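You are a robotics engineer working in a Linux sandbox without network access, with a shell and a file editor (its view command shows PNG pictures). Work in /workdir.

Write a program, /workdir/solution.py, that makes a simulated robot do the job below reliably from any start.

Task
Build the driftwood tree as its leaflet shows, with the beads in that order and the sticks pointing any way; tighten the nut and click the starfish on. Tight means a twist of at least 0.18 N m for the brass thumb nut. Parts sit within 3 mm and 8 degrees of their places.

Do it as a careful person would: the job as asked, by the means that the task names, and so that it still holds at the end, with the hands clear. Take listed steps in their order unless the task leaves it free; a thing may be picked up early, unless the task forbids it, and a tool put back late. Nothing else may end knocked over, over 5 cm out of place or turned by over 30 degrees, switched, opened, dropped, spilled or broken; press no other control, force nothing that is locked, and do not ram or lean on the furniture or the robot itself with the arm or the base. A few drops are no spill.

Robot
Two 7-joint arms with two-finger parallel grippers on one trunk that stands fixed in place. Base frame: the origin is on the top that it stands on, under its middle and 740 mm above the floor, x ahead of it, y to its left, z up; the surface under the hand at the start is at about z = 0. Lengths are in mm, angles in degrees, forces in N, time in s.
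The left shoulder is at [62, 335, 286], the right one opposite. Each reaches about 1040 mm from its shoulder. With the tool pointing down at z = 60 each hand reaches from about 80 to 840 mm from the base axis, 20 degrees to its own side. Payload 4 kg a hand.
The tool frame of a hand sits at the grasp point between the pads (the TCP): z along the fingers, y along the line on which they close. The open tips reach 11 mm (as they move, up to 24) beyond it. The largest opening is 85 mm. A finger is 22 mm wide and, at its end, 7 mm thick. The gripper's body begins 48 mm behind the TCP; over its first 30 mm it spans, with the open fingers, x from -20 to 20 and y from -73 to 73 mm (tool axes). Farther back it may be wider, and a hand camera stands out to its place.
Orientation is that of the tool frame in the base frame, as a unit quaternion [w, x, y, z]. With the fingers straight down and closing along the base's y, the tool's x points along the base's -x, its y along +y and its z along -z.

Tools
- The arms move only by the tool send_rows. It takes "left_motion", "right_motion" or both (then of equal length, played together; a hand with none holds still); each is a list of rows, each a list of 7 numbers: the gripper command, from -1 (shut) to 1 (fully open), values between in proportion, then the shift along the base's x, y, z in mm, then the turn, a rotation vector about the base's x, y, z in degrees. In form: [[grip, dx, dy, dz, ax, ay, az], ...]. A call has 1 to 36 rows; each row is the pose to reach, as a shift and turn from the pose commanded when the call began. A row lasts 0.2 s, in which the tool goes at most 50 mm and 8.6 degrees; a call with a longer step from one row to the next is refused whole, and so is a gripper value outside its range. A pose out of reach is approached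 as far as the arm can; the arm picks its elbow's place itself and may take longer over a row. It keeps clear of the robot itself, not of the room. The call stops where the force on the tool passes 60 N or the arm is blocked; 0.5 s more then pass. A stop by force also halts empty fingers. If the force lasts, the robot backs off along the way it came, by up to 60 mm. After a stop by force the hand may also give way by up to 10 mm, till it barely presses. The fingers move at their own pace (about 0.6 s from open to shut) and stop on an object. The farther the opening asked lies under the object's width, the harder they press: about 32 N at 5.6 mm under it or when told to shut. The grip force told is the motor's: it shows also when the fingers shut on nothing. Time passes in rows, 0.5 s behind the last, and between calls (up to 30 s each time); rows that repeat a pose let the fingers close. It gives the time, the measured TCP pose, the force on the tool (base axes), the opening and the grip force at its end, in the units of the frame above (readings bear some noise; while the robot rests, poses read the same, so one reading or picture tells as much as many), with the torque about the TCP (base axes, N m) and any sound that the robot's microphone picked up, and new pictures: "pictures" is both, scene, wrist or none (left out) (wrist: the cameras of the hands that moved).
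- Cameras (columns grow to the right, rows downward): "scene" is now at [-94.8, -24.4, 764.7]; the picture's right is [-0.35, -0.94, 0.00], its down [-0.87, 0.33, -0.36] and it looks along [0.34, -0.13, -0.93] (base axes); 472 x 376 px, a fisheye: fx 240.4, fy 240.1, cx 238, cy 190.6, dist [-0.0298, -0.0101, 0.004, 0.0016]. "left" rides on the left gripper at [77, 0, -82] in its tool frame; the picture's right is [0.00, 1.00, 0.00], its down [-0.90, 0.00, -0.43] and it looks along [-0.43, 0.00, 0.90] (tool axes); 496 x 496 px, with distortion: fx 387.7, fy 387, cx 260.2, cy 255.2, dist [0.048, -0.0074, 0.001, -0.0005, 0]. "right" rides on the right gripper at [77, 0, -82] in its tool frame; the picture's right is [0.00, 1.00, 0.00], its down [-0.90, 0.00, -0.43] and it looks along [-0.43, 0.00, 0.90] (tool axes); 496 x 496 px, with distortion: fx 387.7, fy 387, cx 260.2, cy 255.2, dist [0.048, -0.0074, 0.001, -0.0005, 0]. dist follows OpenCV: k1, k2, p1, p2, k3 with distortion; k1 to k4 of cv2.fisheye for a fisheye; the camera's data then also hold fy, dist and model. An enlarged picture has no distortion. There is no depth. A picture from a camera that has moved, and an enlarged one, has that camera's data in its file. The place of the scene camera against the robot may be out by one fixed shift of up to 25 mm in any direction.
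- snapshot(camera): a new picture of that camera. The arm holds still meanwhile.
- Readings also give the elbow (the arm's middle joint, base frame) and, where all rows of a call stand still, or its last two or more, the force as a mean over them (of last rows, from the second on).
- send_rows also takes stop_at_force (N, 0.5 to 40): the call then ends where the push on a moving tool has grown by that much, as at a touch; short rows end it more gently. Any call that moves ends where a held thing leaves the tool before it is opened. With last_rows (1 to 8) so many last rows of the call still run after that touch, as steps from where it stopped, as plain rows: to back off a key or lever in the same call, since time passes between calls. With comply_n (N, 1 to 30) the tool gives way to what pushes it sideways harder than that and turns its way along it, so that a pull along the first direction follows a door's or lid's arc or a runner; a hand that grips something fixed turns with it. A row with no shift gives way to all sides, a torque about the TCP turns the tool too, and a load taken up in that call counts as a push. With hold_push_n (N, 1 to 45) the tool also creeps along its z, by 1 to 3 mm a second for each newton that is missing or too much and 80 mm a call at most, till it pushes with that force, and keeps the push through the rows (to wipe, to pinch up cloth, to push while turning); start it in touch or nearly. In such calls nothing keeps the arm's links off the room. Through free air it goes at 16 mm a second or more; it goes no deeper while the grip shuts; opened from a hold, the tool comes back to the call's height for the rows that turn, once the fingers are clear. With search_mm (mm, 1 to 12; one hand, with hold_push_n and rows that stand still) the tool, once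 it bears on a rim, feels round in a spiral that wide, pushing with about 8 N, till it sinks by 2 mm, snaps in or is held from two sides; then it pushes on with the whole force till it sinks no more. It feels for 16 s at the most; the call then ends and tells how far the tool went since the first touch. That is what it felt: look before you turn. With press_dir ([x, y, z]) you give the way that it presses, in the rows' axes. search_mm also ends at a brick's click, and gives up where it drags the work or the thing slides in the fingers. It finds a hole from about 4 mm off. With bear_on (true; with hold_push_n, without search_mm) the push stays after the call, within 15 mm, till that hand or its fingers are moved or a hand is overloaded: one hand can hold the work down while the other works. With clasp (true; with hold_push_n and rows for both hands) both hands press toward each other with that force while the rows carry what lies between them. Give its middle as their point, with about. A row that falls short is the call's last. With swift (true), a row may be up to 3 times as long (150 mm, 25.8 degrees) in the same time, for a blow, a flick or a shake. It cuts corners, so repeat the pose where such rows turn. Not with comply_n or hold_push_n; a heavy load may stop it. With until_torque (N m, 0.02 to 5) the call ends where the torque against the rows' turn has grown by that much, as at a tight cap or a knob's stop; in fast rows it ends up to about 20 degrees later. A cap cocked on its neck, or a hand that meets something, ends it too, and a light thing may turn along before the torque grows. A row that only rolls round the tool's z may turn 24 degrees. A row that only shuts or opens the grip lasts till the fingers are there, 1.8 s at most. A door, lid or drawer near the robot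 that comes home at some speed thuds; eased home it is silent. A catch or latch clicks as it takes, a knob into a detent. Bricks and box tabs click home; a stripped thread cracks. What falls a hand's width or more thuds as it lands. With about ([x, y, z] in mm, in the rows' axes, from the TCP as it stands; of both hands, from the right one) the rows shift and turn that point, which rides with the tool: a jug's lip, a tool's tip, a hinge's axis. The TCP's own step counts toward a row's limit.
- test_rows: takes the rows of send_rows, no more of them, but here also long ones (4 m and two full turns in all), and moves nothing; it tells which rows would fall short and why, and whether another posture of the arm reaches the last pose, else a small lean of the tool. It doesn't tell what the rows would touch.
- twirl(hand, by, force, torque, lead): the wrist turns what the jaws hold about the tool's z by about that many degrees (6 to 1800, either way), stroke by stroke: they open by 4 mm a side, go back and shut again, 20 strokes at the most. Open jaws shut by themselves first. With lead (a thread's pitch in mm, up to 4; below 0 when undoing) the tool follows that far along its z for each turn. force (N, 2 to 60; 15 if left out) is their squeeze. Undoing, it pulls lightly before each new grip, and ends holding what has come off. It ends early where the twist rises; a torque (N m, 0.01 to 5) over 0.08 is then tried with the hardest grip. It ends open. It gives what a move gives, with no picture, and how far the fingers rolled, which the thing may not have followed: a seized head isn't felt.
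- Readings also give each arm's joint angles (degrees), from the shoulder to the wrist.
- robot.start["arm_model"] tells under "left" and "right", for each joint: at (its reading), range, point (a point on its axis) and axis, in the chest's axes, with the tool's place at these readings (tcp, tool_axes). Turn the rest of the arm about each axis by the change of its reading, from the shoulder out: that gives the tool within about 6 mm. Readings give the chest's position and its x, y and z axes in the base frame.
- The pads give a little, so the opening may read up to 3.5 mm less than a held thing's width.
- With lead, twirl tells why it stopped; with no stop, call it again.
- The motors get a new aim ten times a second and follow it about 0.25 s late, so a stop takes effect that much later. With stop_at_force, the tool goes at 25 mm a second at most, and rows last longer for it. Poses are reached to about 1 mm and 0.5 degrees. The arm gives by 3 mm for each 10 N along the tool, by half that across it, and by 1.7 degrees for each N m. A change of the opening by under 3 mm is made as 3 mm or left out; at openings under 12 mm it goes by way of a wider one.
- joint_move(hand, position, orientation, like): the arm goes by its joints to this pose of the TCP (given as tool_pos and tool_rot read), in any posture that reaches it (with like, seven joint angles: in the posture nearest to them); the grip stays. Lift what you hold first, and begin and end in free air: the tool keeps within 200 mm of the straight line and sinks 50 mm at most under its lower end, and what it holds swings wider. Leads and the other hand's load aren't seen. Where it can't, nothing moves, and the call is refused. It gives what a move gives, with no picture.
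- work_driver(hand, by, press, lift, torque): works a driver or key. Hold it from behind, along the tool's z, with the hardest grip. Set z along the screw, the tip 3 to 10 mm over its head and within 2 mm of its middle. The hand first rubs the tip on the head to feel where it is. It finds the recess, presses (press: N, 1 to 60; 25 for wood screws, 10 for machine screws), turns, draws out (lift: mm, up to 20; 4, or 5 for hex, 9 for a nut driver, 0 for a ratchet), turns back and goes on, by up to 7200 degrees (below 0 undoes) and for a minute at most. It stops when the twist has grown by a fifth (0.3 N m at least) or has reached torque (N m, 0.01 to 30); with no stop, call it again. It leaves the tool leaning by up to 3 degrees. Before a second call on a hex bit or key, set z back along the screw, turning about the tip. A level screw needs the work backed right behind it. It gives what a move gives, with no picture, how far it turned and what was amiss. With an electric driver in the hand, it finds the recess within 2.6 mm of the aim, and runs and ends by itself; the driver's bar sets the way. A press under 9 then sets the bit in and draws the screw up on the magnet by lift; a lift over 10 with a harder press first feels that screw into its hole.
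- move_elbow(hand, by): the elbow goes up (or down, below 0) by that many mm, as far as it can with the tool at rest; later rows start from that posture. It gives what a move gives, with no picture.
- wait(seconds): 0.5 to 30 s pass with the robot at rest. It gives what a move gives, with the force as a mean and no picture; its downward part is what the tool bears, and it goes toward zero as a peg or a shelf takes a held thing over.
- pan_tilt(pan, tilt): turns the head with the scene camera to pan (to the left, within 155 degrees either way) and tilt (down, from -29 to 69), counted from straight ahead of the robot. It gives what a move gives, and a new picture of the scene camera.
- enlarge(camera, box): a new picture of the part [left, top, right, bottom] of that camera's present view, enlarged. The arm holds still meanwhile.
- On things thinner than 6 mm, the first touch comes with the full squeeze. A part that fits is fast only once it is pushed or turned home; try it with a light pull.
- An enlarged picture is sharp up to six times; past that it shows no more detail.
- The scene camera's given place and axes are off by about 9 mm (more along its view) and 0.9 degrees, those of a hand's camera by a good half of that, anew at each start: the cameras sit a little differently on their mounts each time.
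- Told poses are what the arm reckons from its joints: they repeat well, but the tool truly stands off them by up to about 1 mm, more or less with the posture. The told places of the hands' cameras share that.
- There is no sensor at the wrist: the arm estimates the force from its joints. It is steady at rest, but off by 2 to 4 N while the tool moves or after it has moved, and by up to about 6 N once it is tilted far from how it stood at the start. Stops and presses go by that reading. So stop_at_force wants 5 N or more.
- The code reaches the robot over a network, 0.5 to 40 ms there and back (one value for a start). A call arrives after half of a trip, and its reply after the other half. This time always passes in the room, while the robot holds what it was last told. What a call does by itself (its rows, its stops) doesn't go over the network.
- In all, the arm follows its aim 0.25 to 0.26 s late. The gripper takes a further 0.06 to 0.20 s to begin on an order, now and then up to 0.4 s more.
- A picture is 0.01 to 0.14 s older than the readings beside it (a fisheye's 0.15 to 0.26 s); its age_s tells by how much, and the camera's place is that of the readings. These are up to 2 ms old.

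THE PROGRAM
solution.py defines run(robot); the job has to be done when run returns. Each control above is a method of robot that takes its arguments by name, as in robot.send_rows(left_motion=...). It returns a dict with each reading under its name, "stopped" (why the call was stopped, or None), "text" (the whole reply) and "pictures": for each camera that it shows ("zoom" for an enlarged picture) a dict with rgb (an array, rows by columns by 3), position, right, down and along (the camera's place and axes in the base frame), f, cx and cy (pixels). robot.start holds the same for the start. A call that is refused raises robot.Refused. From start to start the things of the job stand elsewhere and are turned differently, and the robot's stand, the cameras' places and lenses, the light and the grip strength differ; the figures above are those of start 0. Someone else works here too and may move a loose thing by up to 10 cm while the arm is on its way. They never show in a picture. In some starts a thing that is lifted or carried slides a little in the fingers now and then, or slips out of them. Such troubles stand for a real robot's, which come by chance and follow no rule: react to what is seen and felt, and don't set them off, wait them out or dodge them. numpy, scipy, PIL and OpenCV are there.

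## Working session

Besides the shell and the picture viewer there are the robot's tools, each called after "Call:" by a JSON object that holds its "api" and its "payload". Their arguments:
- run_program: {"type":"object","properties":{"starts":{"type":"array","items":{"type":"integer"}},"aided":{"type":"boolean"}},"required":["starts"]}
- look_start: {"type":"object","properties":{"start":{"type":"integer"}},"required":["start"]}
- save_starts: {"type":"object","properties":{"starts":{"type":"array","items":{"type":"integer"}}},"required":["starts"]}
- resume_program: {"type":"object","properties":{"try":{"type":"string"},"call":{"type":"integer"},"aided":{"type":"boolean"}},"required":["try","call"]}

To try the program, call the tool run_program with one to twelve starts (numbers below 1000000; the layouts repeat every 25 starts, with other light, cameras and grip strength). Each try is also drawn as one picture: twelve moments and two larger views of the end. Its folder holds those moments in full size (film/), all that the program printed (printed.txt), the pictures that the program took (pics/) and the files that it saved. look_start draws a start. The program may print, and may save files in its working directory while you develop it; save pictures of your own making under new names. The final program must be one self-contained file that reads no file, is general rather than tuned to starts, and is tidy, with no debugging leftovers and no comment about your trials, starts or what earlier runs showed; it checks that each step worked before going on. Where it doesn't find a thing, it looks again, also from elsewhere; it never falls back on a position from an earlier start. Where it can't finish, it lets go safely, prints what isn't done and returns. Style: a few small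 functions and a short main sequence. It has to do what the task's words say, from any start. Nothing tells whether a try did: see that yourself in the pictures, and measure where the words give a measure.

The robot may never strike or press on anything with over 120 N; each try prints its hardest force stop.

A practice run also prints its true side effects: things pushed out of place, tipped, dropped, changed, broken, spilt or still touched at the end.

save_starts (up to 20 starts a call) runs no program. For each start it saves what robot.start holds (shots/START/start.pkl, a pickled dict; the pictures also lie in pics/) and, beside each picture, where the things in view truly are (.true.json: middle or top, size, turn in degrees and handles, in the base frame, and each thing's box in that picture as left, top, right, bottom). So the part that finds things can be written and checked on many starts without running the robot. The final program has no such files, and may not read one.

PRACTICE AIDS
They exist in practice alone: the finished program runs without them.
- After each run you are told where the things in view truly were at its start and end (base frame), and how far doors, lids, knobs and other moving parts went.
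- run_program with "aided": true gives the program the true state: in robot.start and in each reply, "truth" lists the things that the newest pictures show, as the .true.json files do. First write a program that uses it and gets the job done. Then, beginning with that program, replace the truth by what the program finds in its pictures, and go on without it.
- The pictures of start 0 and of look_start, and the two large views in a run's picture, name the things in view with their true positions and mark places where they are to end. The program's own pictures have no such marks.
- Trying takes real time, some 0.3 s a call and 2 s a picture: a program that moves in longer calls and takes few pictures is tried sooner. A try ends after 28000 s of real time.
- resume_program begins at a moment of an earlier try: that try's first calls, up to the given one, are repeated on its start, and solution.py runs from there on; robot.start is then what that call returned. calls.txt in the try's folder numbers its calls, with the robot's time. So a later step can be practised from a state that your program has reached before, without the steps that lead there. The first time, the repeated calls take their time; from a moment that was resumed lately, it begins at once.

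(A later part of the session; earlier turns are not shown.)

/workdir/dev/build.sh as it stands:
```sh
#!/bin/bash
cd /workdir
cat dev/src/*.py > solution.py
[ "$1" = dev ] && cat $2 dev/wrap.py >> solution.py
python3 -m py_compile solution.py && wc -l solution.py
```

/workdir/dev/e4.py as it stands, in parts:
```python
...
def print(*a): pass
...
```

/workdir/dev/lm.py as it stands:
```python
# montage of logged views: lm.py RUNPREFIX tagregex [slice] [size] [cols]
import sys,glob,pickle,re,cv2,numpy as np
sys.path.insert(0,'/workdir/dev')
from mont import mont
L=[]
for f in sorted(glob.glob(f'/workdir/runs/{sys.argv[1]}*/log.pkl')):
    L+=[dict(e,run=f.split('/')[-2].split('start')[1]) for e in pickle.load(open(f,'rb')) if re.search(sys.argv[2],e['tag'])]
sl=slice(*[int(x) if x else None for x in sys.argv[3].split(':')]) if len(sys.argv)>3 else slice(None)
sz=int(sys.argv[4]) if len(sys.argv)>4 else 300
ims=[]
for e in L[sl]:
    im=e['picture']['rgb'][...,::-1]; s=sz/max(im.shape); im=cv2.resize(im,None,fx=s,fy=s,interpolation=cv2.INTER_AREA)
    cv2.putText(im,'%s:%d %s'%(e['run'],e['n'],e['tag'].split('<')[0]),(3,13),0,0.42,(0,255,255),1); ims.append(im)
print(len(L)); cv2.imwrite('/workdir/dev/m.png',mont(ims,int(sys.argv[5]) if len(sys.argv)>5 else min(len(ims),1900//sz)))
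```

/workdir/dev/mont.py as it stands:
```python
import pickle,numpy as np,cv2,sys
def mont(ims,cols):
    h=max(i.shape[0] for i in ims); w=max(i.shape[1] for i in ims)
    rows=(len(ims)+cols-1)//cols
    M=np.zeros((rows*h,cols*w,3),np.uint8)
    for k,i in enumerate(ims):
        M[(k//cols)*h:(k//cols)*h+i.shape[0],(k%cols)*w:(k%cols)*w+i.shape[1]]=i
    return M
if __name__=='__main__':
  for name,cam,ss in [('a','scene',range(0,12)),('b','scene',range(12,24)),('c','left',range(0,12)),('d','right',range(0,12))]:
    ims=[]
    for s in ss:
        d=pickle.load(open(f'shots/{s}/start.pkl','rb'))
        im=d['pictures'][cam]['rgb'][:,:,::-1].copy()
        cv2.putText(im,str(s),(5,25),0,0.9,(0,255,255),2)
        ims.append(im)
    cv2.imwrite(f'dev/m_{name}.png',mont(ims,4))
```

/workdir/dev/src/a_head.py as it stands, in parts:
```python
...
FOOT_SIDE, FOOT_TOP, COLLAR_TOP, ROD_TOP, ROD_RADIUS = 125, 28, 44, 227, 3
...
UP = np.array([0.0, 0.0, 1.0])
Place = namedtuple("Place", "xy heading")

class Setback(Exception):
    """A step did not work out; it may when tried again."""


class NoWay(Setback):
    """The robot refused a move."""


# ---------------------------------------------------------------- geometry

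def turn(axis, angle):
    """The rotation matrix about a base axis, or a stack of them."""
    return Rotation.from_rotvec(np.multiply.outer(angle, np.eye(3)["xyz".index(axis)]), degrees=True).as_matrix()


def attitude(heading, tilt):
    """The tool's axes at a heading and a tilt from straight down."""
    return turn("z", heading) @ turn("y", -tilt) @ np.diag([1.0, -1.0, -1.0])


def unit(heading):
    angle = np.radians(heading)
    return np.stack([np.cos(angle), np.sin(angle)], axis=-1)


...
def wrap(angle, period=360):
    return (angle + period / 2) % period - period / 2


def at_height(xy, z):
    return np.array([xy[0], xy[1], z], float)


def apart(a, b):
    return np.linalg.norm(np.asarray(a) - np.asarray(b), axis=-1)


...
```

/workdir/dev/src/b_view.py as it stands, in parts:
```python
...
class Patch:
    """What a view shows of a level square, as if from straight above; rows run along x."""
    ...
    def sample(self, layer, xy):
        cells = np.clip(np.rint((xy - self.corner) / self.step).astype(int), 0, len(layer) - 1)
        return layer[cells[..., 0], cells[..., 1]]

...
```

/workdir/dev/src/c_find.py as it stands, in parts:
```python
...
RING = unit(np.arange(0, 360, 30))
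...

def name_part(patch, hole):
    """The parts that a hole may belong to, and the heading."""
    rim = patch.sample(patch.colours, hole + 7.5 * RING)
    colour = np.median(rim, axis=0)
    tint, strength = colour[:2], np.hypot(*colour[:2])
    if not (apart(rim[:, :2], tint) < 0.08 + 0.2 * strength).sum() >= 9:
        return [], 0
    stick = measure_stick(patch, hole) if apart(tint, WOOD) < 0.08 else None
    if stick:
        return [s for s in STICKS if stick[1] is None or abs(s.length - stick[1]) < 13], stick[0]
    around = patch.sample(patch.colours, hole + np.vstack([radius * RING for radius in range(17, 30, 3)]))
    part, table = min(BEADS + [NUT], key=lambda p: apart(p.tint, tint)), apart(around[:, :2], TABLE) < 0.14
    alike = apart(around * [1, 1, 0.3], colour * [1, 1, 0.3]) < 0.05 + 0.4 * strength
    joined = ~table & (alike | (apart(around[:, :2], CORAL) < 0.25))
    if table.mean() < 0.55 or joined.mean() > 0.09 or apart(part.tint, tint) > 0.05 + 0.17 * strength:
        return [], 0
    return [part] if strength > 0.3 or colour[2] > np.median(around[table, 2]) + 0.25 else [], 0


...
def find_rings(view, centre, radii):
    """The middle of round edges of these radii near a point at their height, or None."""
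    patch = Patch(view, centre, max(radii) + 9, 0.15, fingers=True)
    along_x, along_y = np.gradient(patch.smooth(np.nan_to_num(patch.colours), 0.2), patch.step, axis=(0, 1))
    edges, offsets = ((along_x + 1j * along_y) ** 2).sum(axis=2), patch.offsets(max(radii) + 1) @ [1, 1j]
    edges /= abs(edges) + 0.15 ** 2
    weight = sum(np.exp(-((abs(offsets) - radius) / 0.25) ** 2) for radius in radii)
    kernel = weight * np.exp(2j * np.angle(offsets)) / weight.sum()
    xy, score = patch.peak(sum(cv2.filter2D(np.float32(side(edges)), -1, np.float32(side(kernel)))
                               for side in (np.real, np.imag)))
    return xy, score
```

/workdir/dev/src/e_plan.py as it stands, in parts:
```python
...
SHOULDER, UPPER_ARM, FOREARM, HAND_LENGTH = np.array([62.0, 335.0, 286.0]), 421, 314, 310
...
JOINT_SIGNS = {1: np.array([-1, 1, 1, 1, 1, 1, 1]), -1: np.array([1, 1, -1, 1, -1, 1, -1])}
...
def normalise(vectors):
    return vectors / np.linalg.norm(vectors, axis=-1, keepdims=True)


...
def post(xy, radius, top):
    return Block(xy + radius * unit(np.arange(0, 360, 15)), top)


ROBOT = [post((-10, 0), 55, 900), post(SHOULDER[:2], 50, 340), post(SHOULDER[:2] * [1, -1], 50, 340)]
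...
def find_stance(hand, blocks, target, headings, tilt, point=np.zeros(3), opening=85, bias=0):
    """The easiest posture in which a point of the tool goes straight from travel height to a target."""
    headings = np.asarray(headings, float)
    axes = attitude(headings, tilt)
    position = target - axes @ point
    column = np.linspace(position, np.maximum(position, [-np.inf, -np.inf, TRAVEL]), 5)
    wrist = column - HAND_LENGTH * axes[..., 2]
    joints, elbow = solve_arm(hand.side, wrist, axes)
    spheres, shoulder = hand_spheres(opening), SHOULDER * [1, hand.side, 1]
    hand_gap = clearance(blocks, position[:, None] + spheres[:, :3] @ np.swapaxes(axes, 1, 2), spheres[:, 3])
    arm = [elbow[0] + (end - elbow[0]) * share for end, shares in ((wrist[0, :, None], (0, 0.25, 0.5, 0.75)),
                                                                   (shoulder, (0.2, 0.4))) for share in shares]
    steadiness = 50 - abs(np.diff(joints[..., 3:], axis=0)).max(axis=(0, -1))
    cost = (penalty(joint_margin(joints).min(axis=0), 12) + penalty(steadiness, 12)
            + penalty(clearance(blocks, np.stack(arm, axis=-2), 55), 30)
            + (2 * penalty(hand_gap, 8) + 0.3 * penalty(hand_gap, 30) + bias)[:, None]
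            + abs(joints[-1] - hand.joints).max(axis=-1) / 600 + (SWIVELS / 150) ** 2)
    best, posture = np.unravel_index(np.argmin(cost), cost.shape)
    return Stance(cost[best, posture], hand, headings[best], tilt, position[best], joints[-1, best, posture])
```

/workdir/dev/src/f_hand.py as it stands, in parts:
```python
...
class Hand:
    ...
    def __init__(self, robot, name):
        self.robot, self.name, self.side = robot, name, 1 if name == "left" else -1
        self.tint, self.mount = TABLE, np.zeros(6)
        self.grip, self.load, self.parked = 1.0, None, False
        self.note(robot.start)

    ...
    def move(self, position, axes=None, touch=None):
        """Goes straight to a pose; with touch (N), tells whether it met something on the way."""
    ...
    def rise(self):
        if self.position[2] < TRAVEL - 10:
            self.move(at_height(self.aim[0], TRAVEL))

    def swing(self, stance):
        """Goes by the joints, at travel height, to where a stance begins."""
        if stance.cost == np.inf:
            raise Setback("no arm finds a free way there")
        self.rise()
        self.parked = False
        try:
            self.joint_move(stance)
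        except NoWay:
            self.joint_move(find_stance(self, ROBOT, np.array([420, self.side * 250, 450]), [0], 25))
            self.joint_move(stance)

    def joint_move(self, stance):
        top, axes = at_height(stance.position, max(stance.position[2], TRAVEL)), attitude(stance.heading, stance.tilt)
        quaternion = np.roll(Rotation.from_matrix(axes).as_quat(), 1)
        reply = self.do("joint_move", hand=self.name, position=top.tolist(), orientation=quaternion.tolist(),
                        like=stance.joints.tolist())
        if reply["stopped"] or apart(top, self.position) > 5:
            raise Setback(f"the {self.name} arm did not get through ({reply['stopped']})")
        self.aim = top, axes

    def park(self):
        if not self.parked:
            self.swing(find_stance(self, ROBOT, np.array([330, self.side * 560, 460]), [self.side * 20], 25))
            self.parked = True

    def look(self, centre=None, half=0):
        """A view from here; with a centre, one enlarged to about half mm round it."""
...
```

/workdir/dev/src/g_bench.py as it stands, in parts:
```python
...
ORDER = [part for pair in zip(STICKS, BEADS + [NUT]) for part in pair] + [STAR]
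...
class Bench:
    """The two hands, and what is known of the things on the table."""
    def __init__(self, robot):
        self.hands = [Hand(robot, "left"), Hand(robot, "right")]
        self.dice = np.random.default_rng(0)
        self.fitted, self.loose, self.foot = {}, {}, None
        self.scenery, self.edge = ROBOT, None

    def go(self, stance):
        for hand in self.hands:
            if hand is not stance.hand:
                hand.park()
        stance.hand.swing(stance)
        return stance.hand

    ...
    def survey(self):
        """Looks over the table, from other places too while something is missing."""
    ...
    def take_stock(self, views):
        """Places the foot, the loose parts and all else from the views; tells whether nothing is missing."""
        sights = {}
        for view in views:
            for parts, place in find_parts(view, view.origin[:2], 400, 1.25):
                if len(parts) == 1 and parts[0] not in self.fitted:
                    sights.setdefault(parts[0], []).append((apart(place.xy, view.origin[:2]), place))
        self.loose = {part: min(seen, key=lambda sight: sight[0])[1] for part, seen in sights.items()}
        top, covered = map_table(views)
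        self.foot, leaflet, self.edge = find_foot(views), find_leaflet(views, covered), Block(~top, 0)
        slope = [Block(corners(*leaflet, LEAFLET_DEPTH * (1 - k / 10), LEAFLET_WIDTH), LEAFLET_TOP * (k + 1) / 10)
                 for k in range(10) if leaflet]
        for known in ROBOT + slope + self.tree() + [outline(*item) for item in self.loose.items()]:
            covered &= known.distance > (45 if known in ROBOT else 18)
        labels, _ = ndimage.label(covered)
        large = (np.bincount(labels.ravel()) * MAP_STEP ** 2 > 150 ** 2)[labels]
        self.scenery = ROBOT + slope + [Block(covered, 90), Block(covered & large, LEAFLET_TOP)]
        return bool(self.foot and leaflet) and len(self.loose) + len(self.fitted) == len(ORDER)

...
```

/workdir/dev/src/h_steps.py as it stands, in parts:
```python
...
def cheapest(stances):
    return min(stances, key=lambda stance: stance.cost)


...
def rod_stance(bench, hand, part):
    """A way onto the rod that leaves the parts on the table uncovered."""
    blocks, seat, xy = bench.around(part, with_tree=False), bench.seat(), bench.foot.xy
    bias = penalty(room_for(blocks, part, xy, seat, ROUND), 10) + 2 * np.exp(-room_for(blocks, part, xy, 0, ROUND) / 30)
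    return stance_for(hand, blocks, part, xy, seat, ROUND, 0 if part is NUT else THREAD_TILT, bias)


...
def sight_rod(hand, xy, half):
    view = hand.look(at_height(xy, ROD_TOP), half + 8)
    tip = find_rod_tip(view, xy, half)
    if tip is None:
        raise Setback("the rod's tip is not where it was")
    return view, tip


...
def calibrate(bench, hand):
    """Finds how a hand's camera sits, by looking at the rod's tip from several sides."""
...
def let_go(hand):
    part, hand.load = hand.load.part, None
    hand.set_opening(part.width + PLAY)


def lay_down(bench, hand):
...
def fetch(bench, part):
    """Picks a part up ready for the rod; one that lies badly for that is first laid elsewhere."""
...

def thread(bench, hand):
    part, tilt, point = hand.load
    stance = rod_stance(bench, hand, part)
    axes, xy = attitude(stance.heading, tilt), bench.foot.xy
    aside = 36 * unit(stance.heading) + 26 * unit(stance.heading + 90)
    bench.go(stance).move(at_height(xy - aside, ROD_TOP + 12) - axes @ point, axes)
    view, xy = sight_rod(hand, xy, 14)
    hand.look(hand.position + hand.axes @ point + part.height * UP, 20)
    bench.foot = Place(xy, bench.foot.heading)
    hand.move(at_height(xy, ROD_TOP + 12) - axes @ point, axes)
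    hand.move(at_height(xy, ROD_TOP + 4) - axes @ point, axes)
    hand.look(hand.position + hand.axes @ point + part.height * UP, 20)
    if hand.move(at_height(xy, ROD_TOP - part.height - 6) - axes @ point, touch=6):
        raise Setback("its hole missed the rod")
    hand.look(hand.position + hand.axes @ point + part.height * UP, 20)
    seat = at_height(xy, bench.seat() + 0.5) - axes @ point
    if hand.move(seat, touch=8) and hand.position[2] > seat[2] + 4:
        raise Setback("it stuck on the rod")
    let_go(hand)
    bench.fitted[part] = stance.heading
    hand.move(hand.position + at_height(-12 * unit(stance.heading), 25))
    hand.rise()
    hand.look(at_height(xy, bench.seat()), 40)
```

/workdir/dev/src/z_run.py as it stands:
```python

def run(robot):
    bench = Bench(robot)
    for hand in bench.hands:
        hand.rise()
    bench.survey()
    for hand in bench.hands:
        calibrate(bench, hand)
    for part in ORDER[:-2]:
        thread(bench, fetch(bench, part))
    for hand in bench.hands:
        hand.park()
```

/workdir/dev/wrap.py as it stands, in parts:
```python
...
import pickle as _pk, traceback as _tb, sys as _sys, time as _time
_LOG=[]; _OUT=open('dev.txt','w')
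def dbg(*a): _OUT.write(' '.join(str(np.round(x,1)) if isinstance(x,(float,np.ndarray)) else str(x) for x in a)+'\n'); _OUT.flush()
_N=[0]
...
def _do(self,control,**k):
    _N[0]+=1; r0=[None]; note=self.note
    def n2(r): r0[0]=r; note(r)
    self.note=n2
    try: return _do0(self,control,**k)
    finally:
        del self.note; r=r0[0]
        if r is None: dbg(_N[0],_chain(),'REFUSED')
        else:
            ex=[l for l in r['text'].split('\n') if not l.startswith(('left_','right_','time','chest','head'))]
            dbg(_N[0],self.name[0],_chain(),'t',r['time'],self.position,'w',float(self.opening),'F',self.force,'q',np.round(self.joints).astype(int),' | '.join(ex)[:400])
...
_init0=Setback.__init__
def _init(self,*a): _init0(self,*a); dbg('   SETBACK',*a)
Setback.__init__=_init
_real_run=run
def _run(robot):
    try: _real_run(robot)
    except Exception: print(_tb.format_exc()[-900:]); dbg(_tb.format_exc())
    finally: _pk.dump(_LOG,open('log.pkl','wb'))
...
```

```bash
cd /workdir && python3 - <<'E'
s=open('dev/src/a_head.py').read()
s=s.replace('''

class NoWay(Setback):
    """The robot refused a move."""
''','')
open('dev/src/a_head.py','w').write(s)
s=open('dev/src/c_find.py').read()
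s=s.replace("    return xy, score\n","    return xy if score > 0.35 else None\n")
s=s.replace('''    if table.mean() < 0.55 or joined.mean() > 0.09 or apart(part.tint, tint) > 0.05 + 0.17 * strength:''','''    if table.mean() < 0.55 or joined.mean() > 0.09 or not tinted_like(part, tint):''')
s=s.replace('''def name_part(''','''def tinted_like(part, tint):
    return apart(part.tint, tint) < 0.05 + 0.17 * np.hypot(*part.tint)


def name_part(''')
open('dev/src/c_find.py','w').write(s)
s=open('dev/src/f_hand.py').read()
old=s[s.index('        self.parked = False\n        try:'):s.index('        top, axes = at_height')]
s=s.replace(old,'        self.parked = False\n').replace("NoWay(","Setback(")
s=s.replace("        self.grip, self.load, self.parked = 1.0, None, False\n","        self.grip, self.load, self.parked, self.shunned = 1.0, None, False, []\n")
open('dev/src/f_hand.py','w').write(s)
s=open('dev/src/e_plan.py').read()
s=s.replace('''    steadiness =''','''    bias = bias + sum(2 * (abs(wrap(headings - s.heading)) < 40) * (apart(position, s.position) < 40) for s in hand.shunned)
    steadiness =''')
open('dev/src/e_plan.py','w').write(s)
s=open('dev/src/g_bench.py').read()
s=s.replace("        self.scenery, self.edge = ROBOT, None\n","        self.scenery, self.edge, self.stance = ROBOT, None, None\n")
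s=s.replace("        stance.hand.swing(stance)\n","        self.stance = stance\n        stance.hand.swing(stance)\n")
s=s.replace("        return bool(self.foot and leaflet) and len(self.loose) + len(self.fitted) == len(ORDER)","        held = [hand.load.part for hand in self.hands if hand.load]\n        return bool(self.foot and leaflet) and {*self.loose, *self.fitted, *held} == set(ORDER)")
open('dev/src/g_bench.py','w').write(s)
s=open('dev/src/h_steps.py').read()
s=s[:s.index('def thread(')]+'''def bring_over_rod(bench, hand, radii):
    """Measures the rod's tip and the held part's hole, and sets the one just over the other."""
    part, tilt, point = hand.load
    stance = rod_stance(bench, hand, part)
    axes, aside = attitude(stance.heading, tilt), 36 * unit(stance.heading) + 26 * unit(stance.heading + 90)
    bench.go(stance).move(at_height(bench.foot.xy - aside, ROD_TOP + 15) - axes @ point, axes)
    bench.foot = Place(sight_rod(hand, bench.foot.xy, 14)[1], bench.foot.heading)
    mouth = hand.position + hand.axes @ point + (part.height - 0.5) * UP
    hole = find_rings(hand.look(mouth, 18), mouth, radii)
    if hole is None:
        raise Setback("its hole is not in sight between the fingers")
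    dbg("   hole off", (hole - mouth[:2]) @ unit(stance.heading), (hole - mouth[:2]) @ unit(stance.heading + 90))
    offset = axes @ (point + at_height(hole - mouth[:2], 0) @ hand.axes)
    for height in (15, 5):
        hand.move(at_height(bench.foot.xy, ROD_TOP + height) - offset)
    return stance.heading, at_height(bench.foot.xy, 0) - offset


def thread(bench, hand):
    part = hand.load.part
    heading, bottom = bring_over_rod(bench, hand, (3.6, 4.6))
    if hand.move(bottom + (ROD_TOP - part.height - 8) * UP, touch=7):
        raise Setback("its hole missed the rod")
    sight_rod(hand, bench.foot.xy, 8)
    seat = bottom + (bench.seat() + 0.5) * UP
    if hand.move(seat, touch=9) and hand.position[2] > seat[2] + 6:
        raise Setback("it stuck on the rod")
    let_go(hand)
    hand.move(hand.aim[0] + at_height(-12 * unit(heading), 25))
    hand.rise()
    if not tops_the_tree(bench, hand, part):
        raise Setback("it is not seen on the tree")
    bench.fitted[part] = heading


def tops_the_tree(bench, hand, part):
    """Whether a hand above the tree sees the part as the next on the rod."""
    top = at_height(bench.foot.xy, bench.seat() + part.height - 1)
    patch = Patch(hand.look(top, 40), top, 12, 0.5)
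    tint = np.nanmedian(patch.sample(patch.tint, top[:2] + 8 * RING), axis=0)
    dbg("   top tint", part.name, str(np.round(tint - part.tint, 3)))
    return tinted_like(part, tint)


def recover(bench, part):
    """Gets the hands clear and empty, and finds everything anew."""
    bench.stance.hand.shunned.append(bench.stance)
    for hand in bench.hands:
        hand.rise()
    bench.survey()
    for hand in bench.hands:
        if hand.load:
            lay_down(bench, hand)
    if part and part not in bench.loose:
        stance = cheapest(rod_stance(bench, hand, part) for hand in bench.hands)
        if tops_the_tree(bench, bench.go(stance), part):
            bench.fitted[part] = stance.heading


def persist(bench, part, step):
    """Does a step, and after a setback looks round and tries again."""
    for attempt in range(6):
        try:
            if attempt:
                recover(bench, part)
            return None if part in bench.fitted else step()
        except Setback as setback:
            trouble = setback
    raise trouble
'''
open('dev/src/h_steps.py','w').write(s)
open('dev/src/z_run.py','w').write('''

def run(robot):
    bench = Bench(robot)
    for hand in bench.hands:
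        hand.rise()
    bench.survey()
    for hand in bench.hands:
        persist(bench, None, lambda: calibrate(bench, hand))
    for part in ORDER[:-2]:
        persist(bench, part, lambda: thread(bench, fetch(bench, part)))
    for hand in bench.hands:
        hand.park()
    save_state(bench)
''')
s=open('dev/wrap.py').read()
s=s.replace("_real_run=run","""def save_state(b):
    _pk.dump(dict(hands=[(h.tint,h.mount) for h in b.hands],fitted={p.name:v for p,v in b.fitted.items()},loose={p.name:tuple(v) for p,v in b.loose.items()},foot=tuple(b.foot),
       scenery=[(k.distance==0,k.top) for k in b.scenery],edge=b.edge.distance==0),open('state.pkl','wb'))
_real_run=run""")
s=s.replace("not l.startswith(('left_','right_','time','chest','head'))]","not l.startswith(('left_','right_','time','chest','head')) and 'joints allow' not in l]")
s=s.replace("dbg('   SETBACK',*a)","dbg('   SETBACK',*a); print(_N[0],*a)")
open('dev/wrap.py','w').write(s)
E
dev/build.sh dev
```

```text
942 solution.py
```

Call:
{"api": "run_program", "payload": {"starts": [0,113,115,2]}}

```text
start 0: the program ran to its end; ended at 410 s after 246 calls; force stops 0; side effects: dw stick3 is still touched; picture: runs/012_start0/film.png
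truly, at the start (base frame, mm): stone foot middle [306.0, -57.0, 114.0], turned -87.0 degrees; longest driftwood stick middle [452.0, 123.0, 8.0], turned -81.0 degrees; green sea glass bead middle [451.0, -472.0, 6.0], turned -167.0 degrees; long driftwood stick middle [175.0, -268.0, 8.0], turned 85.0 degrees; longish driftwood stick middle [190.0, 49.0, 8.0], turned -97.0 degrees; white sea glass bead middle [436.0, -225.0, 6.0], turned 9.0 degrees; shortish driftwood stick middle [352.0, -302.0, 8.0], turned 152.0 degrees; short driftwood stick middle [350.0, 241.0, 8.0], turned -74.0 degrees; shortest driftwood stick middle [152.0, 192.0, 8.0], turned 46.0 degrees; brass thumb nut middle [465.0, -66.0, 6.0], turned 88.0 degrees; starfish topper middle [521.0, -385.0, 8.0], turned -97.0 degrees; driftwood tree leaflet middle [637.0, -60.0, 133.0], turned -89.0 degrees
truly, at the end (base frame, mm): stone foot middle [306.0, -57.0, 114.0], turned -87.0 degrees; longest driftwood stick middle [305.0, -56.0, 52.0], turned -59.0 degrees; long driftwood stick middle [306.0, -56.0, 80.0], turned 76.0 degrees; longish driftwood stick middle [306.0, -55.0, 108.0], turned 60.0 degrees; white sea glass bead middle [306.0, -57.0, 122.0], turned 38.0 degrees; shortish driftwood stick middle [352.0, -302.0, 343.0], turned 151.0 degrees; brown sea glass bead middle [357.0, -450.0, 6.0], turned 146.0 degrees; short driftwood stick middle [350.0, 241.0, 8.0], turned -74.0 degrees; shortest driftwood stick middle [152.0, 192.0, 8.0], turned 46.0 degrees; starfish topper middle [521.0, -385.0, 8.0], turned -97.0 degrees
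241 joint_move was refused: it found no way there; nothing moved
242 joint_move was refused: it found no way there; nothing moved
243 joint_move was refused: it found no way there; nothing moved
244 joint_move was refused: it found no way there; nothing moved
245 joint_move was refused: it found no way there; nothing moved
246 joint_move was refused: it found no way there; nothing moved
,st.hand.name,'cost',float(st.cost),'head',float(st.heading),'tilt',st.tilt,st.position,np.round(st.joints).astype(int)); return _go0(self,st)
                                                                                                                                                    ~~~~^^^^^^^^^
  File "solution.py", line 586, in go
    stance.hand.swing(stance)
    ~~~~~~~~~~~~~~~~~^^^^^^^^
  File "solution.py", line 534, in swing
    reply = self.do("joint_move", hand=self.name, position=top.tolist(), orientation=quaternion.tolist(),
                    like=stance.joints.tolist())
  File "solution.py", line 913, in _do
    try: return _do0(self,control,**k)
                ~~~~^^^^^^^^^^^^^^^^^^
  File "solution.py", line 493, in do
    raise Setback(f"{control} was refused: {refusal}") from None
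<run_path>.Setback: joint_move was refused: it found no way there; nothing moved

start 113: the program ran to its end; ended at 293 s after 191 calls; force stops 0; side effects: dw stick1 is still touched; picture: runs/012_start113/film.png
truly, at the start (base frame, mm): stone foot middle [309.0, 28.0, 114.0], turned -96.0 degrees; longest driftwood stick middle [107.0, 101.0, 8.0], turned 94.0 degrees; green sea glass bead middle [379.0, 132.0, 6.0], turned -121.0 degrees; long driftwood stick middle [300.0, -92.0, 8.0], turned -171.0 degrees; longish driftwood stick middle [497.0, 320.0, 8.0], turned -93.0 degrees; shortish driftwood stick middle [434.0, -293.0, 8.0], turned 88.0 degrees; brown sea glass bead middle [511.0, -279.0, 6.0], turned 34.0 degrees; short driftwood stick middle [291.0, 212.0, 8.0], turned -97.0 degrees; shortest driftwood stick middle [248.0, 408.0, 8.0], turned -158.0 degrees; brass thumb nut middle [489.0, 39.0, 6.0], turned -145.0 degrees; starfish topper middle [456.0, -136.0, 8.0], turned -73.0 degrees; driftwood tree leaflet middle [635.0, 13.0, 133.0], turned -90.0 degrees; palm trunk middle [260.0, 485.0, 37.0], turned -90.0 degrees; palm crown middle [445.0, 519.0, 15.0], turned -90.0 degrees; palm crown middle [350.0, 519.0, 15.0], turned -90.0 degrees
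truly, at the end (base frame, mm): stone foot middle [309.0, 28.0, 114.0], turned -96.0 degrees; longest driftwood stick middle [47.0, 99.0, 8.0], turned 83.0 degrees; green sea glass bead middle [309.0, 28.0, 50.0], turned -138.0 degrees; long driftwood stick middle [300.0, -92.0, 344.0], turned -171.0 degrees; longish driftwood stick middle [497.0, 320.0, 8.0], turned -93.0 degrees; white sea glass bead middle [274.0, -367.0, 6.0], turned -53.0 degrees; shortish driftwood stick middle [434.0, -293.0, 8.0], turned 88.0 degrees; brown sea glass bead middle [511.0, -279.0, 6.0], turned 34.0 degrees; short driftwood stick middle [291.0, 212.0, 8.0], turned -97.0 degrees; teal sea glass bead middle [248.0, -180.0, 6.0], turned 30.0 degrees; shortest driftwood stick middle [248.0, 408.0, 8.0], turned -158.0 degrees; brass thumb nut middle [489.0, 39.0, 6.0], turned -145.0 degrees; starfish topper middle [456.0, -136.0, 8.0], turned -73.0 degrees
74 it slipped out of the fingers
186 joint_move was refused: it found no way there; nothing moved
187 joint_move was refused: it found no way there; nothing moved
188 joint_move was refused: it found no way there; nothing moved
189 joint_move was refused: it found no way there; nothing moved
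190 joint_move was refused: it found no way there; nothing moved
191 joint_move was refused: it found no way there; nothing moved
,st.hand.name,'cost',float(st.cost),'head',float(st.heading),'tilt',st.tilt,st.position,np.round(st.joints).astype(int)); return _go0(self,st)
                                                                                                                                                    ~~~~^^^^^^^^^
  File "solution.py", line 586, in go
    stance.hand.swing(stance)
    ~~~~~~~~~~~~~~~~~^^^^^^^^
  File "solution.py", line 534, in swing
    reply = self.do("joint_move", hand=self.name, position=top.tolist(), orientation=quaternion.tolist(),
                    like=stance.joints.tolist())
  File "solution.py", line 913, in _do
    try: return _do0(self,control,**k)
                ~~~~^^^^^^^^^^^^^^^^^^
  File "solution.py", line 493, in do
    raise Setback(f"{control} was refused: {refusal}") from None
<run_path>.Setback: joint_move was refused: it found no way there; nothing moved

start 115: the program ran to its end; ended at 129 s after 82 calls; force stops 0; side effects: dw stick0 is still touched; picture: runs/012_start115/film.png
truly, at the start (base frame, mm): stone foot middle [391.0, -83.0, 114.0], turned 95.0 degrees; longest driftwood stick middle [439.0, 152.0, 8.0], turned -64.0 degrees; long driftwood stick middle [264.0, -125.0, 8.0], turned 76.0 degrees; longish driftwood stick middle [124.0, 12.0, 8.0], turned 90.0 degrees; white sea glass bead middle [505.0, -15.0, 6.0], turned -64.0 degrees; shortish driftwood stick middle [367.0, -347.0, 8.0], turned -18.0 degrees; short driftwood stick middle [335.0, 128.0, 8.0], turned -89.0 degrees; teal sea glass bead middle [498.0, -343.0, 6.0], turned -26.0 degrees;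 shortest driftwood stick middle [239.0, 217.0, 8.0], turned -11.0 degrees; starfish topper middle [416.0, -225.0, 8.0], turned 154.0 degrees; driftwood tree leaflet middle [642.0, -42.0, 133.0], turned -90.0 degrees
truly, at the end (base frame, mm): stone foot middle [391.0, -83.0, 114.0], turned 95.0 degrees; longest driftwood stick middle [439.0, 152.0, 344.0], turned -64.0 degrees; long driftwood stick middle [264.0, -125.0, 8.0], turned 76.0 degrees; blue sea glass bead middle [167.0, -302.0, 6.0], turned -10.0 degrees; longish driftwood stick middle [124.0, 12.0, 8.0], turned 90.0 degrees; white sea glass bead middle [505.0, -15.0, 6.0], turned -64.0 degrees; shortish driftwood stick middle [367.0, -347.0, 8.0], turned -18.0 degrees; short driftwood stick middle [335.0, 128.0, 8.0], turned -89.0 degrees; teal sea glass bead middle [498.0, -343.0, 6.0], turned -26.0 degrees; shortest driftwood stick middle [239.0, 217.0, 8.0], turned -11.0 degrees; starfish topper middle [416.0, -225.0, 8.0], turned 154.0 degrees; driftwood tree leaflet middle [642.0, -42.0, 133.0], turned -90.0 degrees
77 joint_move was refused: it found no way there; nothing moved
78 joint_move was refused: it found no way there; nothing moved
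79 joint_move was refused: it found no way there; nothing moved
80 joint_move was refused: it found no way there; nothing moved
81 joint_move was refused: it found no way there; nothing moved
82 joint_move was refused: it found no way there; nothing moved
,st.hand.name,'cost',float(st.cost),'head',float(st.heading),'tilt',st.tilt,st.position,np.round(st.joints).astype(int)); return _go0(self,st)
                                                                                                                                                    ~~~~^^^^^^^^^
  File "solution.py", line 586, in go
    stance.hand.swing(stance)
    ~~~~~~~~~~~~~~~~~^^^^^^^^
  File "solution.py", line 534, in swing
    reply = self.do("joint_move", hand=self.name, position=top.tolist(), orientation=quaternion.tolist(),
                    like=stance.joints.tolist())
  File "solution.py", line 913, in _do
    try: return _do0(self,control,**k)
                ~~~~^^^^^^^^^^^^^^^^^^
  File "solution.py", line 493, in do
    raise Setback(f"{control} was refused: {refusal}") from None
<run_path>.Setback: joint_move was refused: it found no way there; nothing moved

start 2: the program ran to its end; ended at 1023 s after 625 calls; force stops 0; side effects: dw bead0 is still touched; picture: runs/012_start2/film.png
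truly, at the start (base frame, mm): stone foot middle [315.0, -27.0, 114.0], turned -49.0 degrees; longest driftwood stick middle [508.0, 240.0, 8.0], turned 163.0 degrees; long driftwood stick middle [294.0, -342.0, 8.0], turned 102.0 degrees; longish driftwood stick middle [277.0, 289.0, 8.0], turned -4.0 degrees; white sea glass bead middle [472.0, -298.0, 6.0], turned -178.0 degrees; shortish driftwood stick middle [142.0, -27.0, 8.0], turned -88.0 degrees; brown sea glass bead middle [558.0, -348.0, 6.0], turned 103.0 degrees; short driftwood stick middle [468.0, 98.0, 8.0], turned -73.0 degrees; teal sea glass bead middle [400.0, -341.0, 6.0], turned -145.0 degrees; shortest driftwood stick middle [159.0, 151.0, 8.0], turned -64.0 degrees; brass thumb nut middle [330.0, 145.0, 6.0], turned 64.0 degrees; starfish topper middle [427.0, -230.0, 8.0], turned -120.0 degrees; driftwood tree leaflet middle [631.0, -63.0, 133.0], turned -90.0 degrees
truly, at the end (base frame, mm): stone foot middle [315.0, -27.0, 114.0], turned -48.0 degrees; longest driftwood stick middle [315.0, -26.0, 52.0], turned 135.0 degrees; green sea glass bead middle [561.0, 231.0, 341.0], turned 23.0 degrees; long driftwood stick middle [294.0, -342.0, 8.0], turned 102.0 degrees; longish driftwood stick middle [277.0, 289.0, 8.0], turned -4.0 degrees; white sea glass bead middle [472.0, -298.0, 6.0], turned -178.0 degrees; shortish driftwood stick middle [142.0, -27.0, 8.0], turned -88.0 degrees; brown sea glass bead middle [558.0, -348.0, 6.0], turned 103.0 degrees; short driftwood stick middle [468.0, 98.0, 8.0], turned -73.0 degrees; teal sea glass bead middle [400.0, -341.0, 6.0], turned -145.0 degrees; shortest driftwood stick middle [159.0, 151.0, 8.0], turned -64.0 degrees; starfish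 topper middle [427.0, -230.0, 8.0], turned -120.0 degrees; driftwood tree leaflet middle [631.0, -63.0, 133.0], turned -90.0 degrees; palm crown middle [445.0, 469.0, 15.0], turned -90.0 degrees
93 it slipped out of the fingers
179 joint_move was refused: it found no way there; nothing moved
281 it is not in sight
352 the right arm did not get through (out of reach)
411 the left arm did not get through (out of reach)
470 joint_move was refused: it found no way there; nothing moved
536 joint_move was refused: it found no way there; nothing moved
625 joint_move was refused: it found no way there; nothing moved
,st.hand.name,'cost',float(st.cost),'head',float(st.heading),'tilt',st.tilt,st.position,np.round(st.joints).astype(int)); return _go0(self,st)
                                                                                                                                                    ~~~~^^^^^^^^^
  File "solution.py", line 586, in go
    stance.hand.swing(stance)
    ~~~~~~~~~~~~~~~~~^^^^^^^^
  File "solution.py", line 534, in swing
    reply = self.do("joint_move", hand=self.name, position=top.tolist(), orientation=quaternion.tolist(),
                    like=stance.joints.tolist())
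  File "solution.py", line 913, in _do
    try: return _do0(self,control,**k)
                ~~~~^^^^^^^^^^^^^^^^^^
  File "solution.py", line 493, in do
    raise Setback(f"{control} was refused: {refusal}") from None
<run_path>.Setback: joint_move was refused: it found no way there; nothing moved
```

```bash
cd /workdir && for r in 0 115; do grep -m1 -B7 -A3 REFUSED runs/012_start$r/dev.txt | cut -c1-170; echo; done; grep -B6 -A3 slipped runs/012_start113/dev.txt | cut -c1-330; grep -B6 -A3 slipped runs/012_start2/dev.txt | cut -c1-330; grep -h "top tint\|hole off" runs/012*/dev.txt | tr '\n' ';'
```

```text
236 l set_opening<pick<fetch<<lambda><persist t 403.4 [ 342.6 -295.7   69.4] w 41.6 F [-1.7  1.  -0.3] q [ 62  60 -33  92 -72 -59  51] 
237 l move<pick<fetch<<lambda><persist t 404.2 [ 342.2 -294.6   46.7] w 41.6 F [-0.1  1.3 -0.7] q [ 62  63 -33  92 -70 -60  48] 
238 l move<pick<fetch<<lambda><persist t 405.6 [ 341.8 -294.8   24.6] w 41.6 F [-1.6 -0.7 -1.1] q [ 63  65 -32  92 -68 -60  46] 
239 l set_opening<pick<fetch<<lambda><persist t 407.0 [ 341.8 -294.8   24.8] w 26.4 F [-1.6 -0.8 -1. ] q [ 63  65 -32  92 -68 -60  46] 
240 l move<rise<pick<fetch<<lambda> t 409.9 [ 342.3 -294.7  360.1] w 26.4 F [-0.1 -0.6 -1.5] q [  57   37  -45   76 -102  -68   92] 
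   stance left cost 0.4 head 240.0 tilt 50 [312.8 -47.5 152.8] [ -3  20 -38  97 -41  69 102]
   SETBACK joint_move was refused: it found no way there; nothing moved
241 swing<go<_go<bring_over_rod<thread REFUSED
   stance left cost 0.4 head -20.0 tilt 25 [230. 330. 450.] [-24 -35   3 106 -16  91  44]
   SETBACK joint_move was refused: it found no way there; nothing moved
242 swing<go<_go<tour<survey REFUSED

72 l set_opening<pick<fetch<<lambda><persist t 122.5 [433.7 163.9  69.5] w 42.1 F [-0.5 -2.3  0.4] q [-157  -59 -126  137   80  -93   -8] 
73 l move<pick<fetch<<lambda><persist t 123.2 [434.2 162.6  46.4] w 42.1 F [-0.5 -2.3 -0.1] q [-158  -62 -129  137   77  -94   -5] 
74 l move<pick<fetch<<lambda><persist t 124.6 [434.4 162.9  24.6] w 42.1 F [-0.3 -1.6 -0.2] q [-159  -66 -131  136   74  -95   -2] 
75 l set_opening<pick<fetch<<lambda><persist t 125.7 [434.  162.5  24.5] w 26.0 F [-0.2 -2.6 -0.4] q [-159  -66 -131  136   75  -95   -2] 
76 l move<rise<pick<fetch<<lambda> t 128.6 [433.9 162.6 360.3] w 26.0 F [ 0.8 -2.4 -1.7] q [-116  -10  -93  116  117  -76  -68] 
   stance left cost 1.0 head 240.0 tilt 50 [394.9 -73.   68.8] [  8  30 -27  80 -38  75 100]
   SETBACK joint_move was refused: it found no way there; nothing moved
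77 swing<go<_go<bring_over_rod<thread REFUSED
   stance left cost 0.4 head -20.0 tilt 25 [230. 330. 450.] [-24 -35   3 106 -16  91  44]
   SETBACK joint_move was refused: it found no way there; nothing moved
78 swing<go<_go<tour<survey REFUSED

66 r move<pick<fetch<<lambda><persist t 110.3 [101.8 104.8 174.1] w 85.2 F [-2.3 -1.1 -0.6] q [ 52  35 -51  99  31  61 -20] 
68 r move<pick<fetch<<lambda><persist t 111.8 [106.2 103.5  69.6] w 85.2 F [ 0.  -1.8  0.5] q [ 56  44 -42 106  40  46 -26] 
70 r set_opening<pick<fetch<<lambda><persist t 112.9 [106.3 103.5  69.7] w 42.5 F [ 0.1 -1.8  0.5] q [ 56  44 -42 106  40  46 -26] 
71 r move<pick<fetch<<lambda><persist t 113.6 [106.7 104.   46.9] w 42.5 F [ 0.7 -1.1  1.4] q [ 57  46 -41 107  43  44 -28] 
72 r move<pick<fetch<<lambda><persist t 115.0 [106.3 103.6  24.4] w 42.5 F [ 1.9 -1.  -1.7] q [ 59  48 -38 107  45  41 -30] 
73 r set_opening<pick<fetch<<lambda><persist t 116.1 [106.3 103.6  24.7] w 26.0 F [ 2.1 -0.7 -1.6] q [ 59  48 -38 107  45  41 -30] 
   SETBACK it slipped out of the fingers
74 r move<rise<pick<fetch<<lambda> t 117.5 [106.6 103.4 150.6] w 0.0 F [ 0.3  0.9 -0.2] q [ 52  37 -50 101  33  58 -20] stopped in row 5 (right hand): the held thing left the tool; the commanded pose is now the measured one
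75 r move<rise<recover<persist t 119.6 [106.  102.8 360.2] w 0.0 F [ 2.8 -1.2 -1.6] q [ 48  26 -57  76  21  90  -9] 
   stance left cost 0.2 head -20.0 tilt 25 [230. 330. 450.] [-24 -35   3 106 -16  91  44]
85 r move<pick<fetch<<lambda><persist t 149.3 [527.4 338.9 175.6] w 85.1 F [-0.4  1.  -1.1] q [ 46  52  -2  70 -62  22  80] 
87 r move<pick<fetch<<lambda><persist t 150.9 [527.8 339.6  69.7] w 85.1 F [-1.2  1.4 -3. ] q [ 38  64 -19  71 -72   9 103] 
89 r set_opening<pick<fetch<<lambda><persist t 152.1 [527.8 339.9  70. ] w 41.6 F [-1.1  1.4 -2.7] q [ 38  64 -19  71 -72   9 103] 
90 r move<pick<fetch<<lambda><persist t 152.9 [527.6 339.2  46.3] w 41.6 F [-1.3  2.8 -2.4] q [ 35  67 -25  71 -73   5 109] 
91 r move<pick<fetch<<lambda><persist t 154.3 [527.4 339.9  25. ] w 41.6 F [ 0.   2.2 -2.6] q [ 32  71 -32  70 -71   0 113] 
92 r set_opening<pick<fetch<<lambda><persist t 155.4 [527.4 340.   24.8] w 26.0 F [-0.3  2.5 -2.4] q [ 32  71 -32  70 -71   0 113] 
   SETBACK it slipped out of the fingers
93 r move<rise<pick<fetch<<lambda> t 156.8 [526.3 339.8 136. ] w 0.0 F [-0.2  2.1 -1.5] q [ 45  56  -5  71 -68  18  87] stopped in row 5 (right hand): the held thing left the tool; the commanded pose is now the measured one
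94 r move<rise<recover<persist t 158.9 [526.2 339.1 359.3] w 0.0 F [-0.8  1.7 -2. ] q [ 55  43  17  54 -48  46  50] 
   stance left cost 0.2 head -20.0 tilt 25 [230. 330. 450.] [-24 -35   3 106 -16  91  44]
   hole off -0.6 -0.5;   top tint longest stick [-0.006 -0.013];   hole off -1.2 -0.5;   top tint green bead [ 0.002 -0.015];   hole off 0.9 0.9;   top tint long stick [ 0.016 -0.022];   hole off -0.0 -0.0;   top tint blue bead [0.003 0.019];   hole off 0.3 1.0;   top tint longish stick [0.002 0.005];   hole off -0.1 -0.3;   top tint white bead [ 0.004 -0.   ];   top tint longest stick [ 0.057 -0.055];   hole off 0.7 -0.3;   top tint green bead [0.001 0.016];   hole off -1.8 -0.8;   top tint longest stick [ 0.003 -0.012];
```

```bash
cd /workdir
python3 dev/lm.py 012_start113 '^tour' 10:20 300 5; sed -n '/slipped/,$p' runs/012_start2/dev.txt | grep "stance\|SETBACK" | grep -v "tilt 25 \[.*450\." | cut -c1-130 | head -24
```

```text
40
   SETBACK it slipped out of the fingers
   stance left cost 1.1 head 66.7 tilt 50 [529.7 339.9  24.8] [  54   22   35   93   40   71 -103]
   stance left cost 0.7 head 225.0 tilt 50 [325.8 -20.2  68.8] [ -9  33 -53  86 -25  79 100]
   SETBACK joint_move was refused: it found no way there; nothing moved
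   stance left cost 1.5 head 75.0 tilt 50 [557.2 369.4  24.8] [  43   28   29   85   38   76 -103]
   stance right cost 1.0 head 75.0 tilt 50 [557.2 369.9  24.8] [ 53  52  18  36 -45  52  43]
   stance right cost 0.5 head 135.0 tilt 50 [325.7 -35.9  68.8] [-18  31 -56  89 -24  82 105]
   SETBACK it is not in sight
   SETBACK the right arm did not get through (out of reach)
   SETBACK the left arm did not get through (out of reach)
   stance right cost 2.1 head 165.0 tilt 50 [ 165.7 -333.7   24.9] [-70  23 -81 109  -3 111 146]
   stance right cost 1.2 head 315.0 tilt 50 [310.9 -19.3  84.9] [  63   29  -28   81   47  110 -136]
   SETBACK joint_move was refused: it found no way there; nothing moved
   stance right cost 1.6 head 15.0 tilt 50 [549.2 257.1  24.9] [ 55  43 -20  56  61  61 -73]
   stance left cost 1.1 head 270.0 tilt 50 [559.6 271.4  24.9] [-43  38 -46  73 -24  83  98]
   stance left cost 0.8 head 270.0 tilt 50 [318.5 -16.5  84.9] [-78 -21 -81 118 -73  81 112]
   SETBACK joint_move was refused: it found no way there; nothing moved
   stance left cost 1.5 head 270.0 tilt 50 [560.  241.1  24.9] [-30  33 -25  75 -36  84 105]
   stance left cost 1.2 head 270.0 tilt 50 [559.8 240.5  24.9] [-30  33 -25  75 -36  84 105]
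   stance left cost 1.0 head 30.0 tilt 50 [308.8 -33.   84.9] [  68   29  -28   82   53  104 -128]
   SETBACK joint_move was refused: it found no way there; nothing moved
    bench.go(stance).move(at_height(bench.foot.xy - aside, ROD_TOP + 15) - axes @ point, axes)
    dbg('   stance',st.hand.name,'cost',float(st.cost),'head',float(st.heading),'tilt',st.tilt,st.position,np.round(st.joints).ast
    stance.hand.swing(stance)
```

View /workdir/dev/m.png

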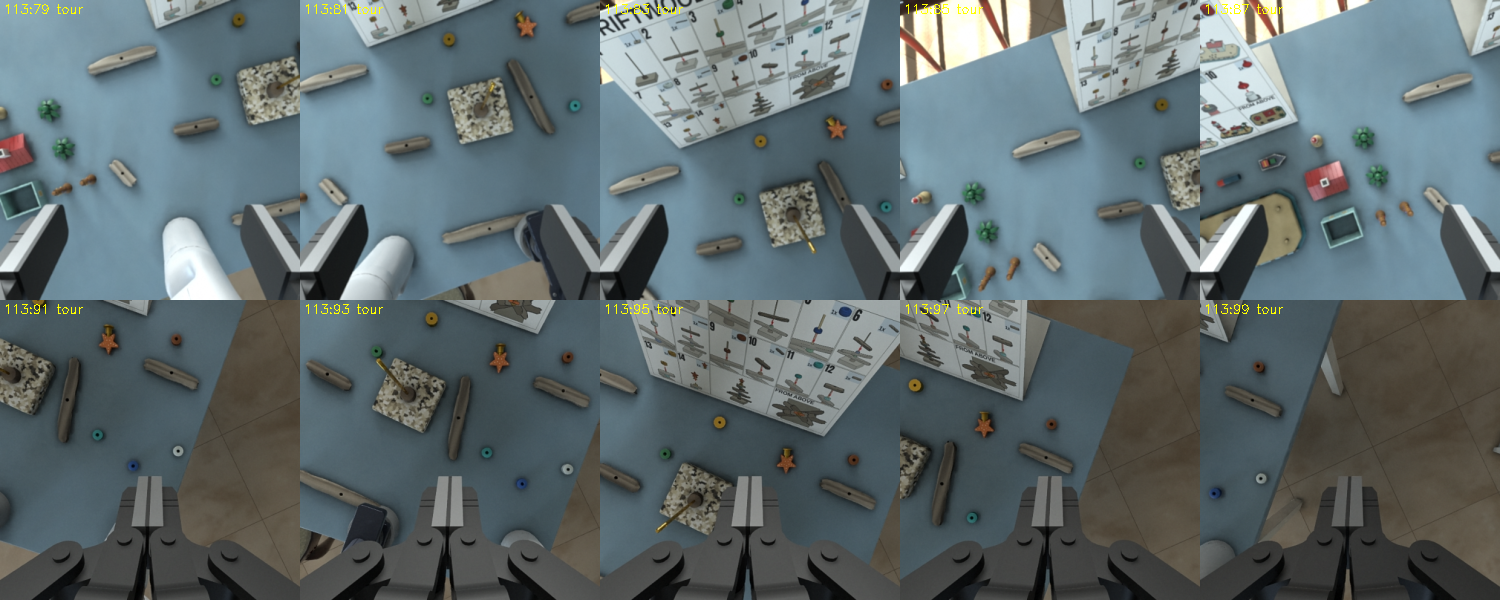

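```bash
cd /workdir && grep -m1 "move<rise<pick" runs/012_start0/dev.txt | cut -c1-150; cat > dev/x_jm.py <<'E'

def fk(side,q):
    q=q*JOINT_SIGNS[side]
    A=turn('z',q[0])@turn('y',q[1])@turn('z',q[2]); B=A@turn('y',q[3]); C=B@turn('z',q[4])@turn('y',q[5])@turn('z',q[6]+180)
    return SHOULDER*[1,side,1]+421*A[:,2]+314*B[:,2]+310*C[:,2],C
def run(robot):
    bench=Bench(robot); rng=np.random.default_rng(1)
    h=[h for h in bench.hands if h.opening<30][0]; h.grip=-1.; n=0; res=[]
    while n<130:
        xy=rng.uniform([150,-500],[560,200])*[1,-h.side]; tilt=50
        st=find_stance(h,ROBOT+[post((62,-h.side*335),70,800)],at_height(xy,25),[rng.uniform(0,360)],tilt)
        if st.cost>3: continue
        n+=1; q0=h.joints.copy()
        F=[fk(h.side,q0+(st.joints-q0)*s) for s in np.linspace(0,1,21)]; P=np.array([f[0] for f in F])
        d=normalise(P[-1]-P[0]); L=apart(P[-1],P[0]); t=np.clip((P-P[0])@d,0,L); dev=apart(P,P[0]+t[:,None]*d).max(); sink=min(P[0,2],P[-1,2])-P[:,2].min()
        up=UP@F[0][1]; tl=max(np.degrees(np.arccos(np.clip((f[1]@up)[2],-1,1))) for f in F)
        t0=h.time if hasattr(h,'time') else 0
        try: h.swing(st); ok=1
        except Setback: ok=0
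        res.append((ok,round(dev),round(sink),round(tl),int(abs(q0-st.joints).max()),int(q0[5]*st.joints[5]<0),int(abs(h.joints-st.joints).max()*ok)))
    _pk.dump(res,open('res.pkl','wb'))
E
sed -i 's/; print(_N\[0\],\*a)/; (_N[0]<0 or not QUIET) and print(_N[0],*a)/; s/^_LOG=\[\];/QUIET=globals().get("QUIET",False); _LOG=[];/; s/format_exc()\[-900:\]/format_exc()[-250:]/' dev/wrap.py; echo "QUIET=True" >> dev/x_jm.py; dev/build.sh dev dev/x_jm.py
```

```text
75 r move<rise<pick<fetch<<lambda> t 124.5 [454.9 110.6 360.2] w 25.9 F [ 0.7 -0.8 -0.5] q [ 23  26  -4  84 -52  64  94] 
964 solution.py
```

Call:
{"api": "resume_program", "payload": {"try": "012_start0", "call": 75}}

```text
start 0: the program ran to its end; ended at 814 s after 130 calls; force stops 0; side effects: none; picture: runs/013_start0/film.png
truly, at the start (base frame, mm): stone foot middle [306.0, -57.0, 114.0], turned -87.0 degrees; longest driftwood stick middle [452.0, 123.0, 8.0], turned -81.0 degrees; green sea glass bead middle [451.0, -472.0, 6.0], turned -167.0 degrees; long driftwood stick middle [175.0, -268.0, 8.0], turned 85.0 degrees; longish driftwood stick middle [190.0, 49.0, 8.0], turned -97.0 degrees; white sea glass bead middle [436.0, -225.0, 6.0], turned 9.0 degrees; shortish driftwood stick middle [352.0, -302.0, 8.0], turned 152.0 degrees; short driftwood stick middle [350.0, 241.0, 8.0], turned -74.0 degrees; shortest driftwood stick middle [152.0, 192.0, 8.0], turned 46.0 degrees; brass thumb nut middle [465.0, -66.0, 6.0], turned 88.0 degrees; starfish topper middle [521.0, -385.0, 8.0], turned -97.0 degrees; driftwood tree leaflet middle [637.0, -60.0, 133.0], turned -89.0 degrees
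truly, at the end (base frame, mm): stone foot middle [306.0, -57.0, 114.0], turned -87.0 degrees; longest driftwood stick middle [320.0, -400.0, 16.0], turned 49.0 degrees; long driftwood stick middle [175.0, -268.0, 8.0], turned 85.0 degrees; longish driftwood stick middle [190.0, 49.0, 8.0], turned -97.0 degrees; white sea glass bead middle [436.0, -225.0, 6.0], turned 9.0 degrees; shortish driftwood stick middle [352.0, -302.0, 8.0], turned 152.0 degrees; short driftwood stick middle [350.0, 241.0, 8.0], turned -74.0 degrees; shortest driftwood stick middle [152.0, 192.0, 8.0], turned 46.0 degrees; brass thumb nut middle [465.0, -66.0, 6.0], turned 88.0 degrees; starfish topper middle [521.0, -385.0, 8.0], turned -97.0 degrees; driftwood tree leaflet middle [637.0, -60.0, 133.0], turned -89.0 degrees; keeper cottage middle [270.0, 535.0, 19.0], turned -90.0 degrees
```

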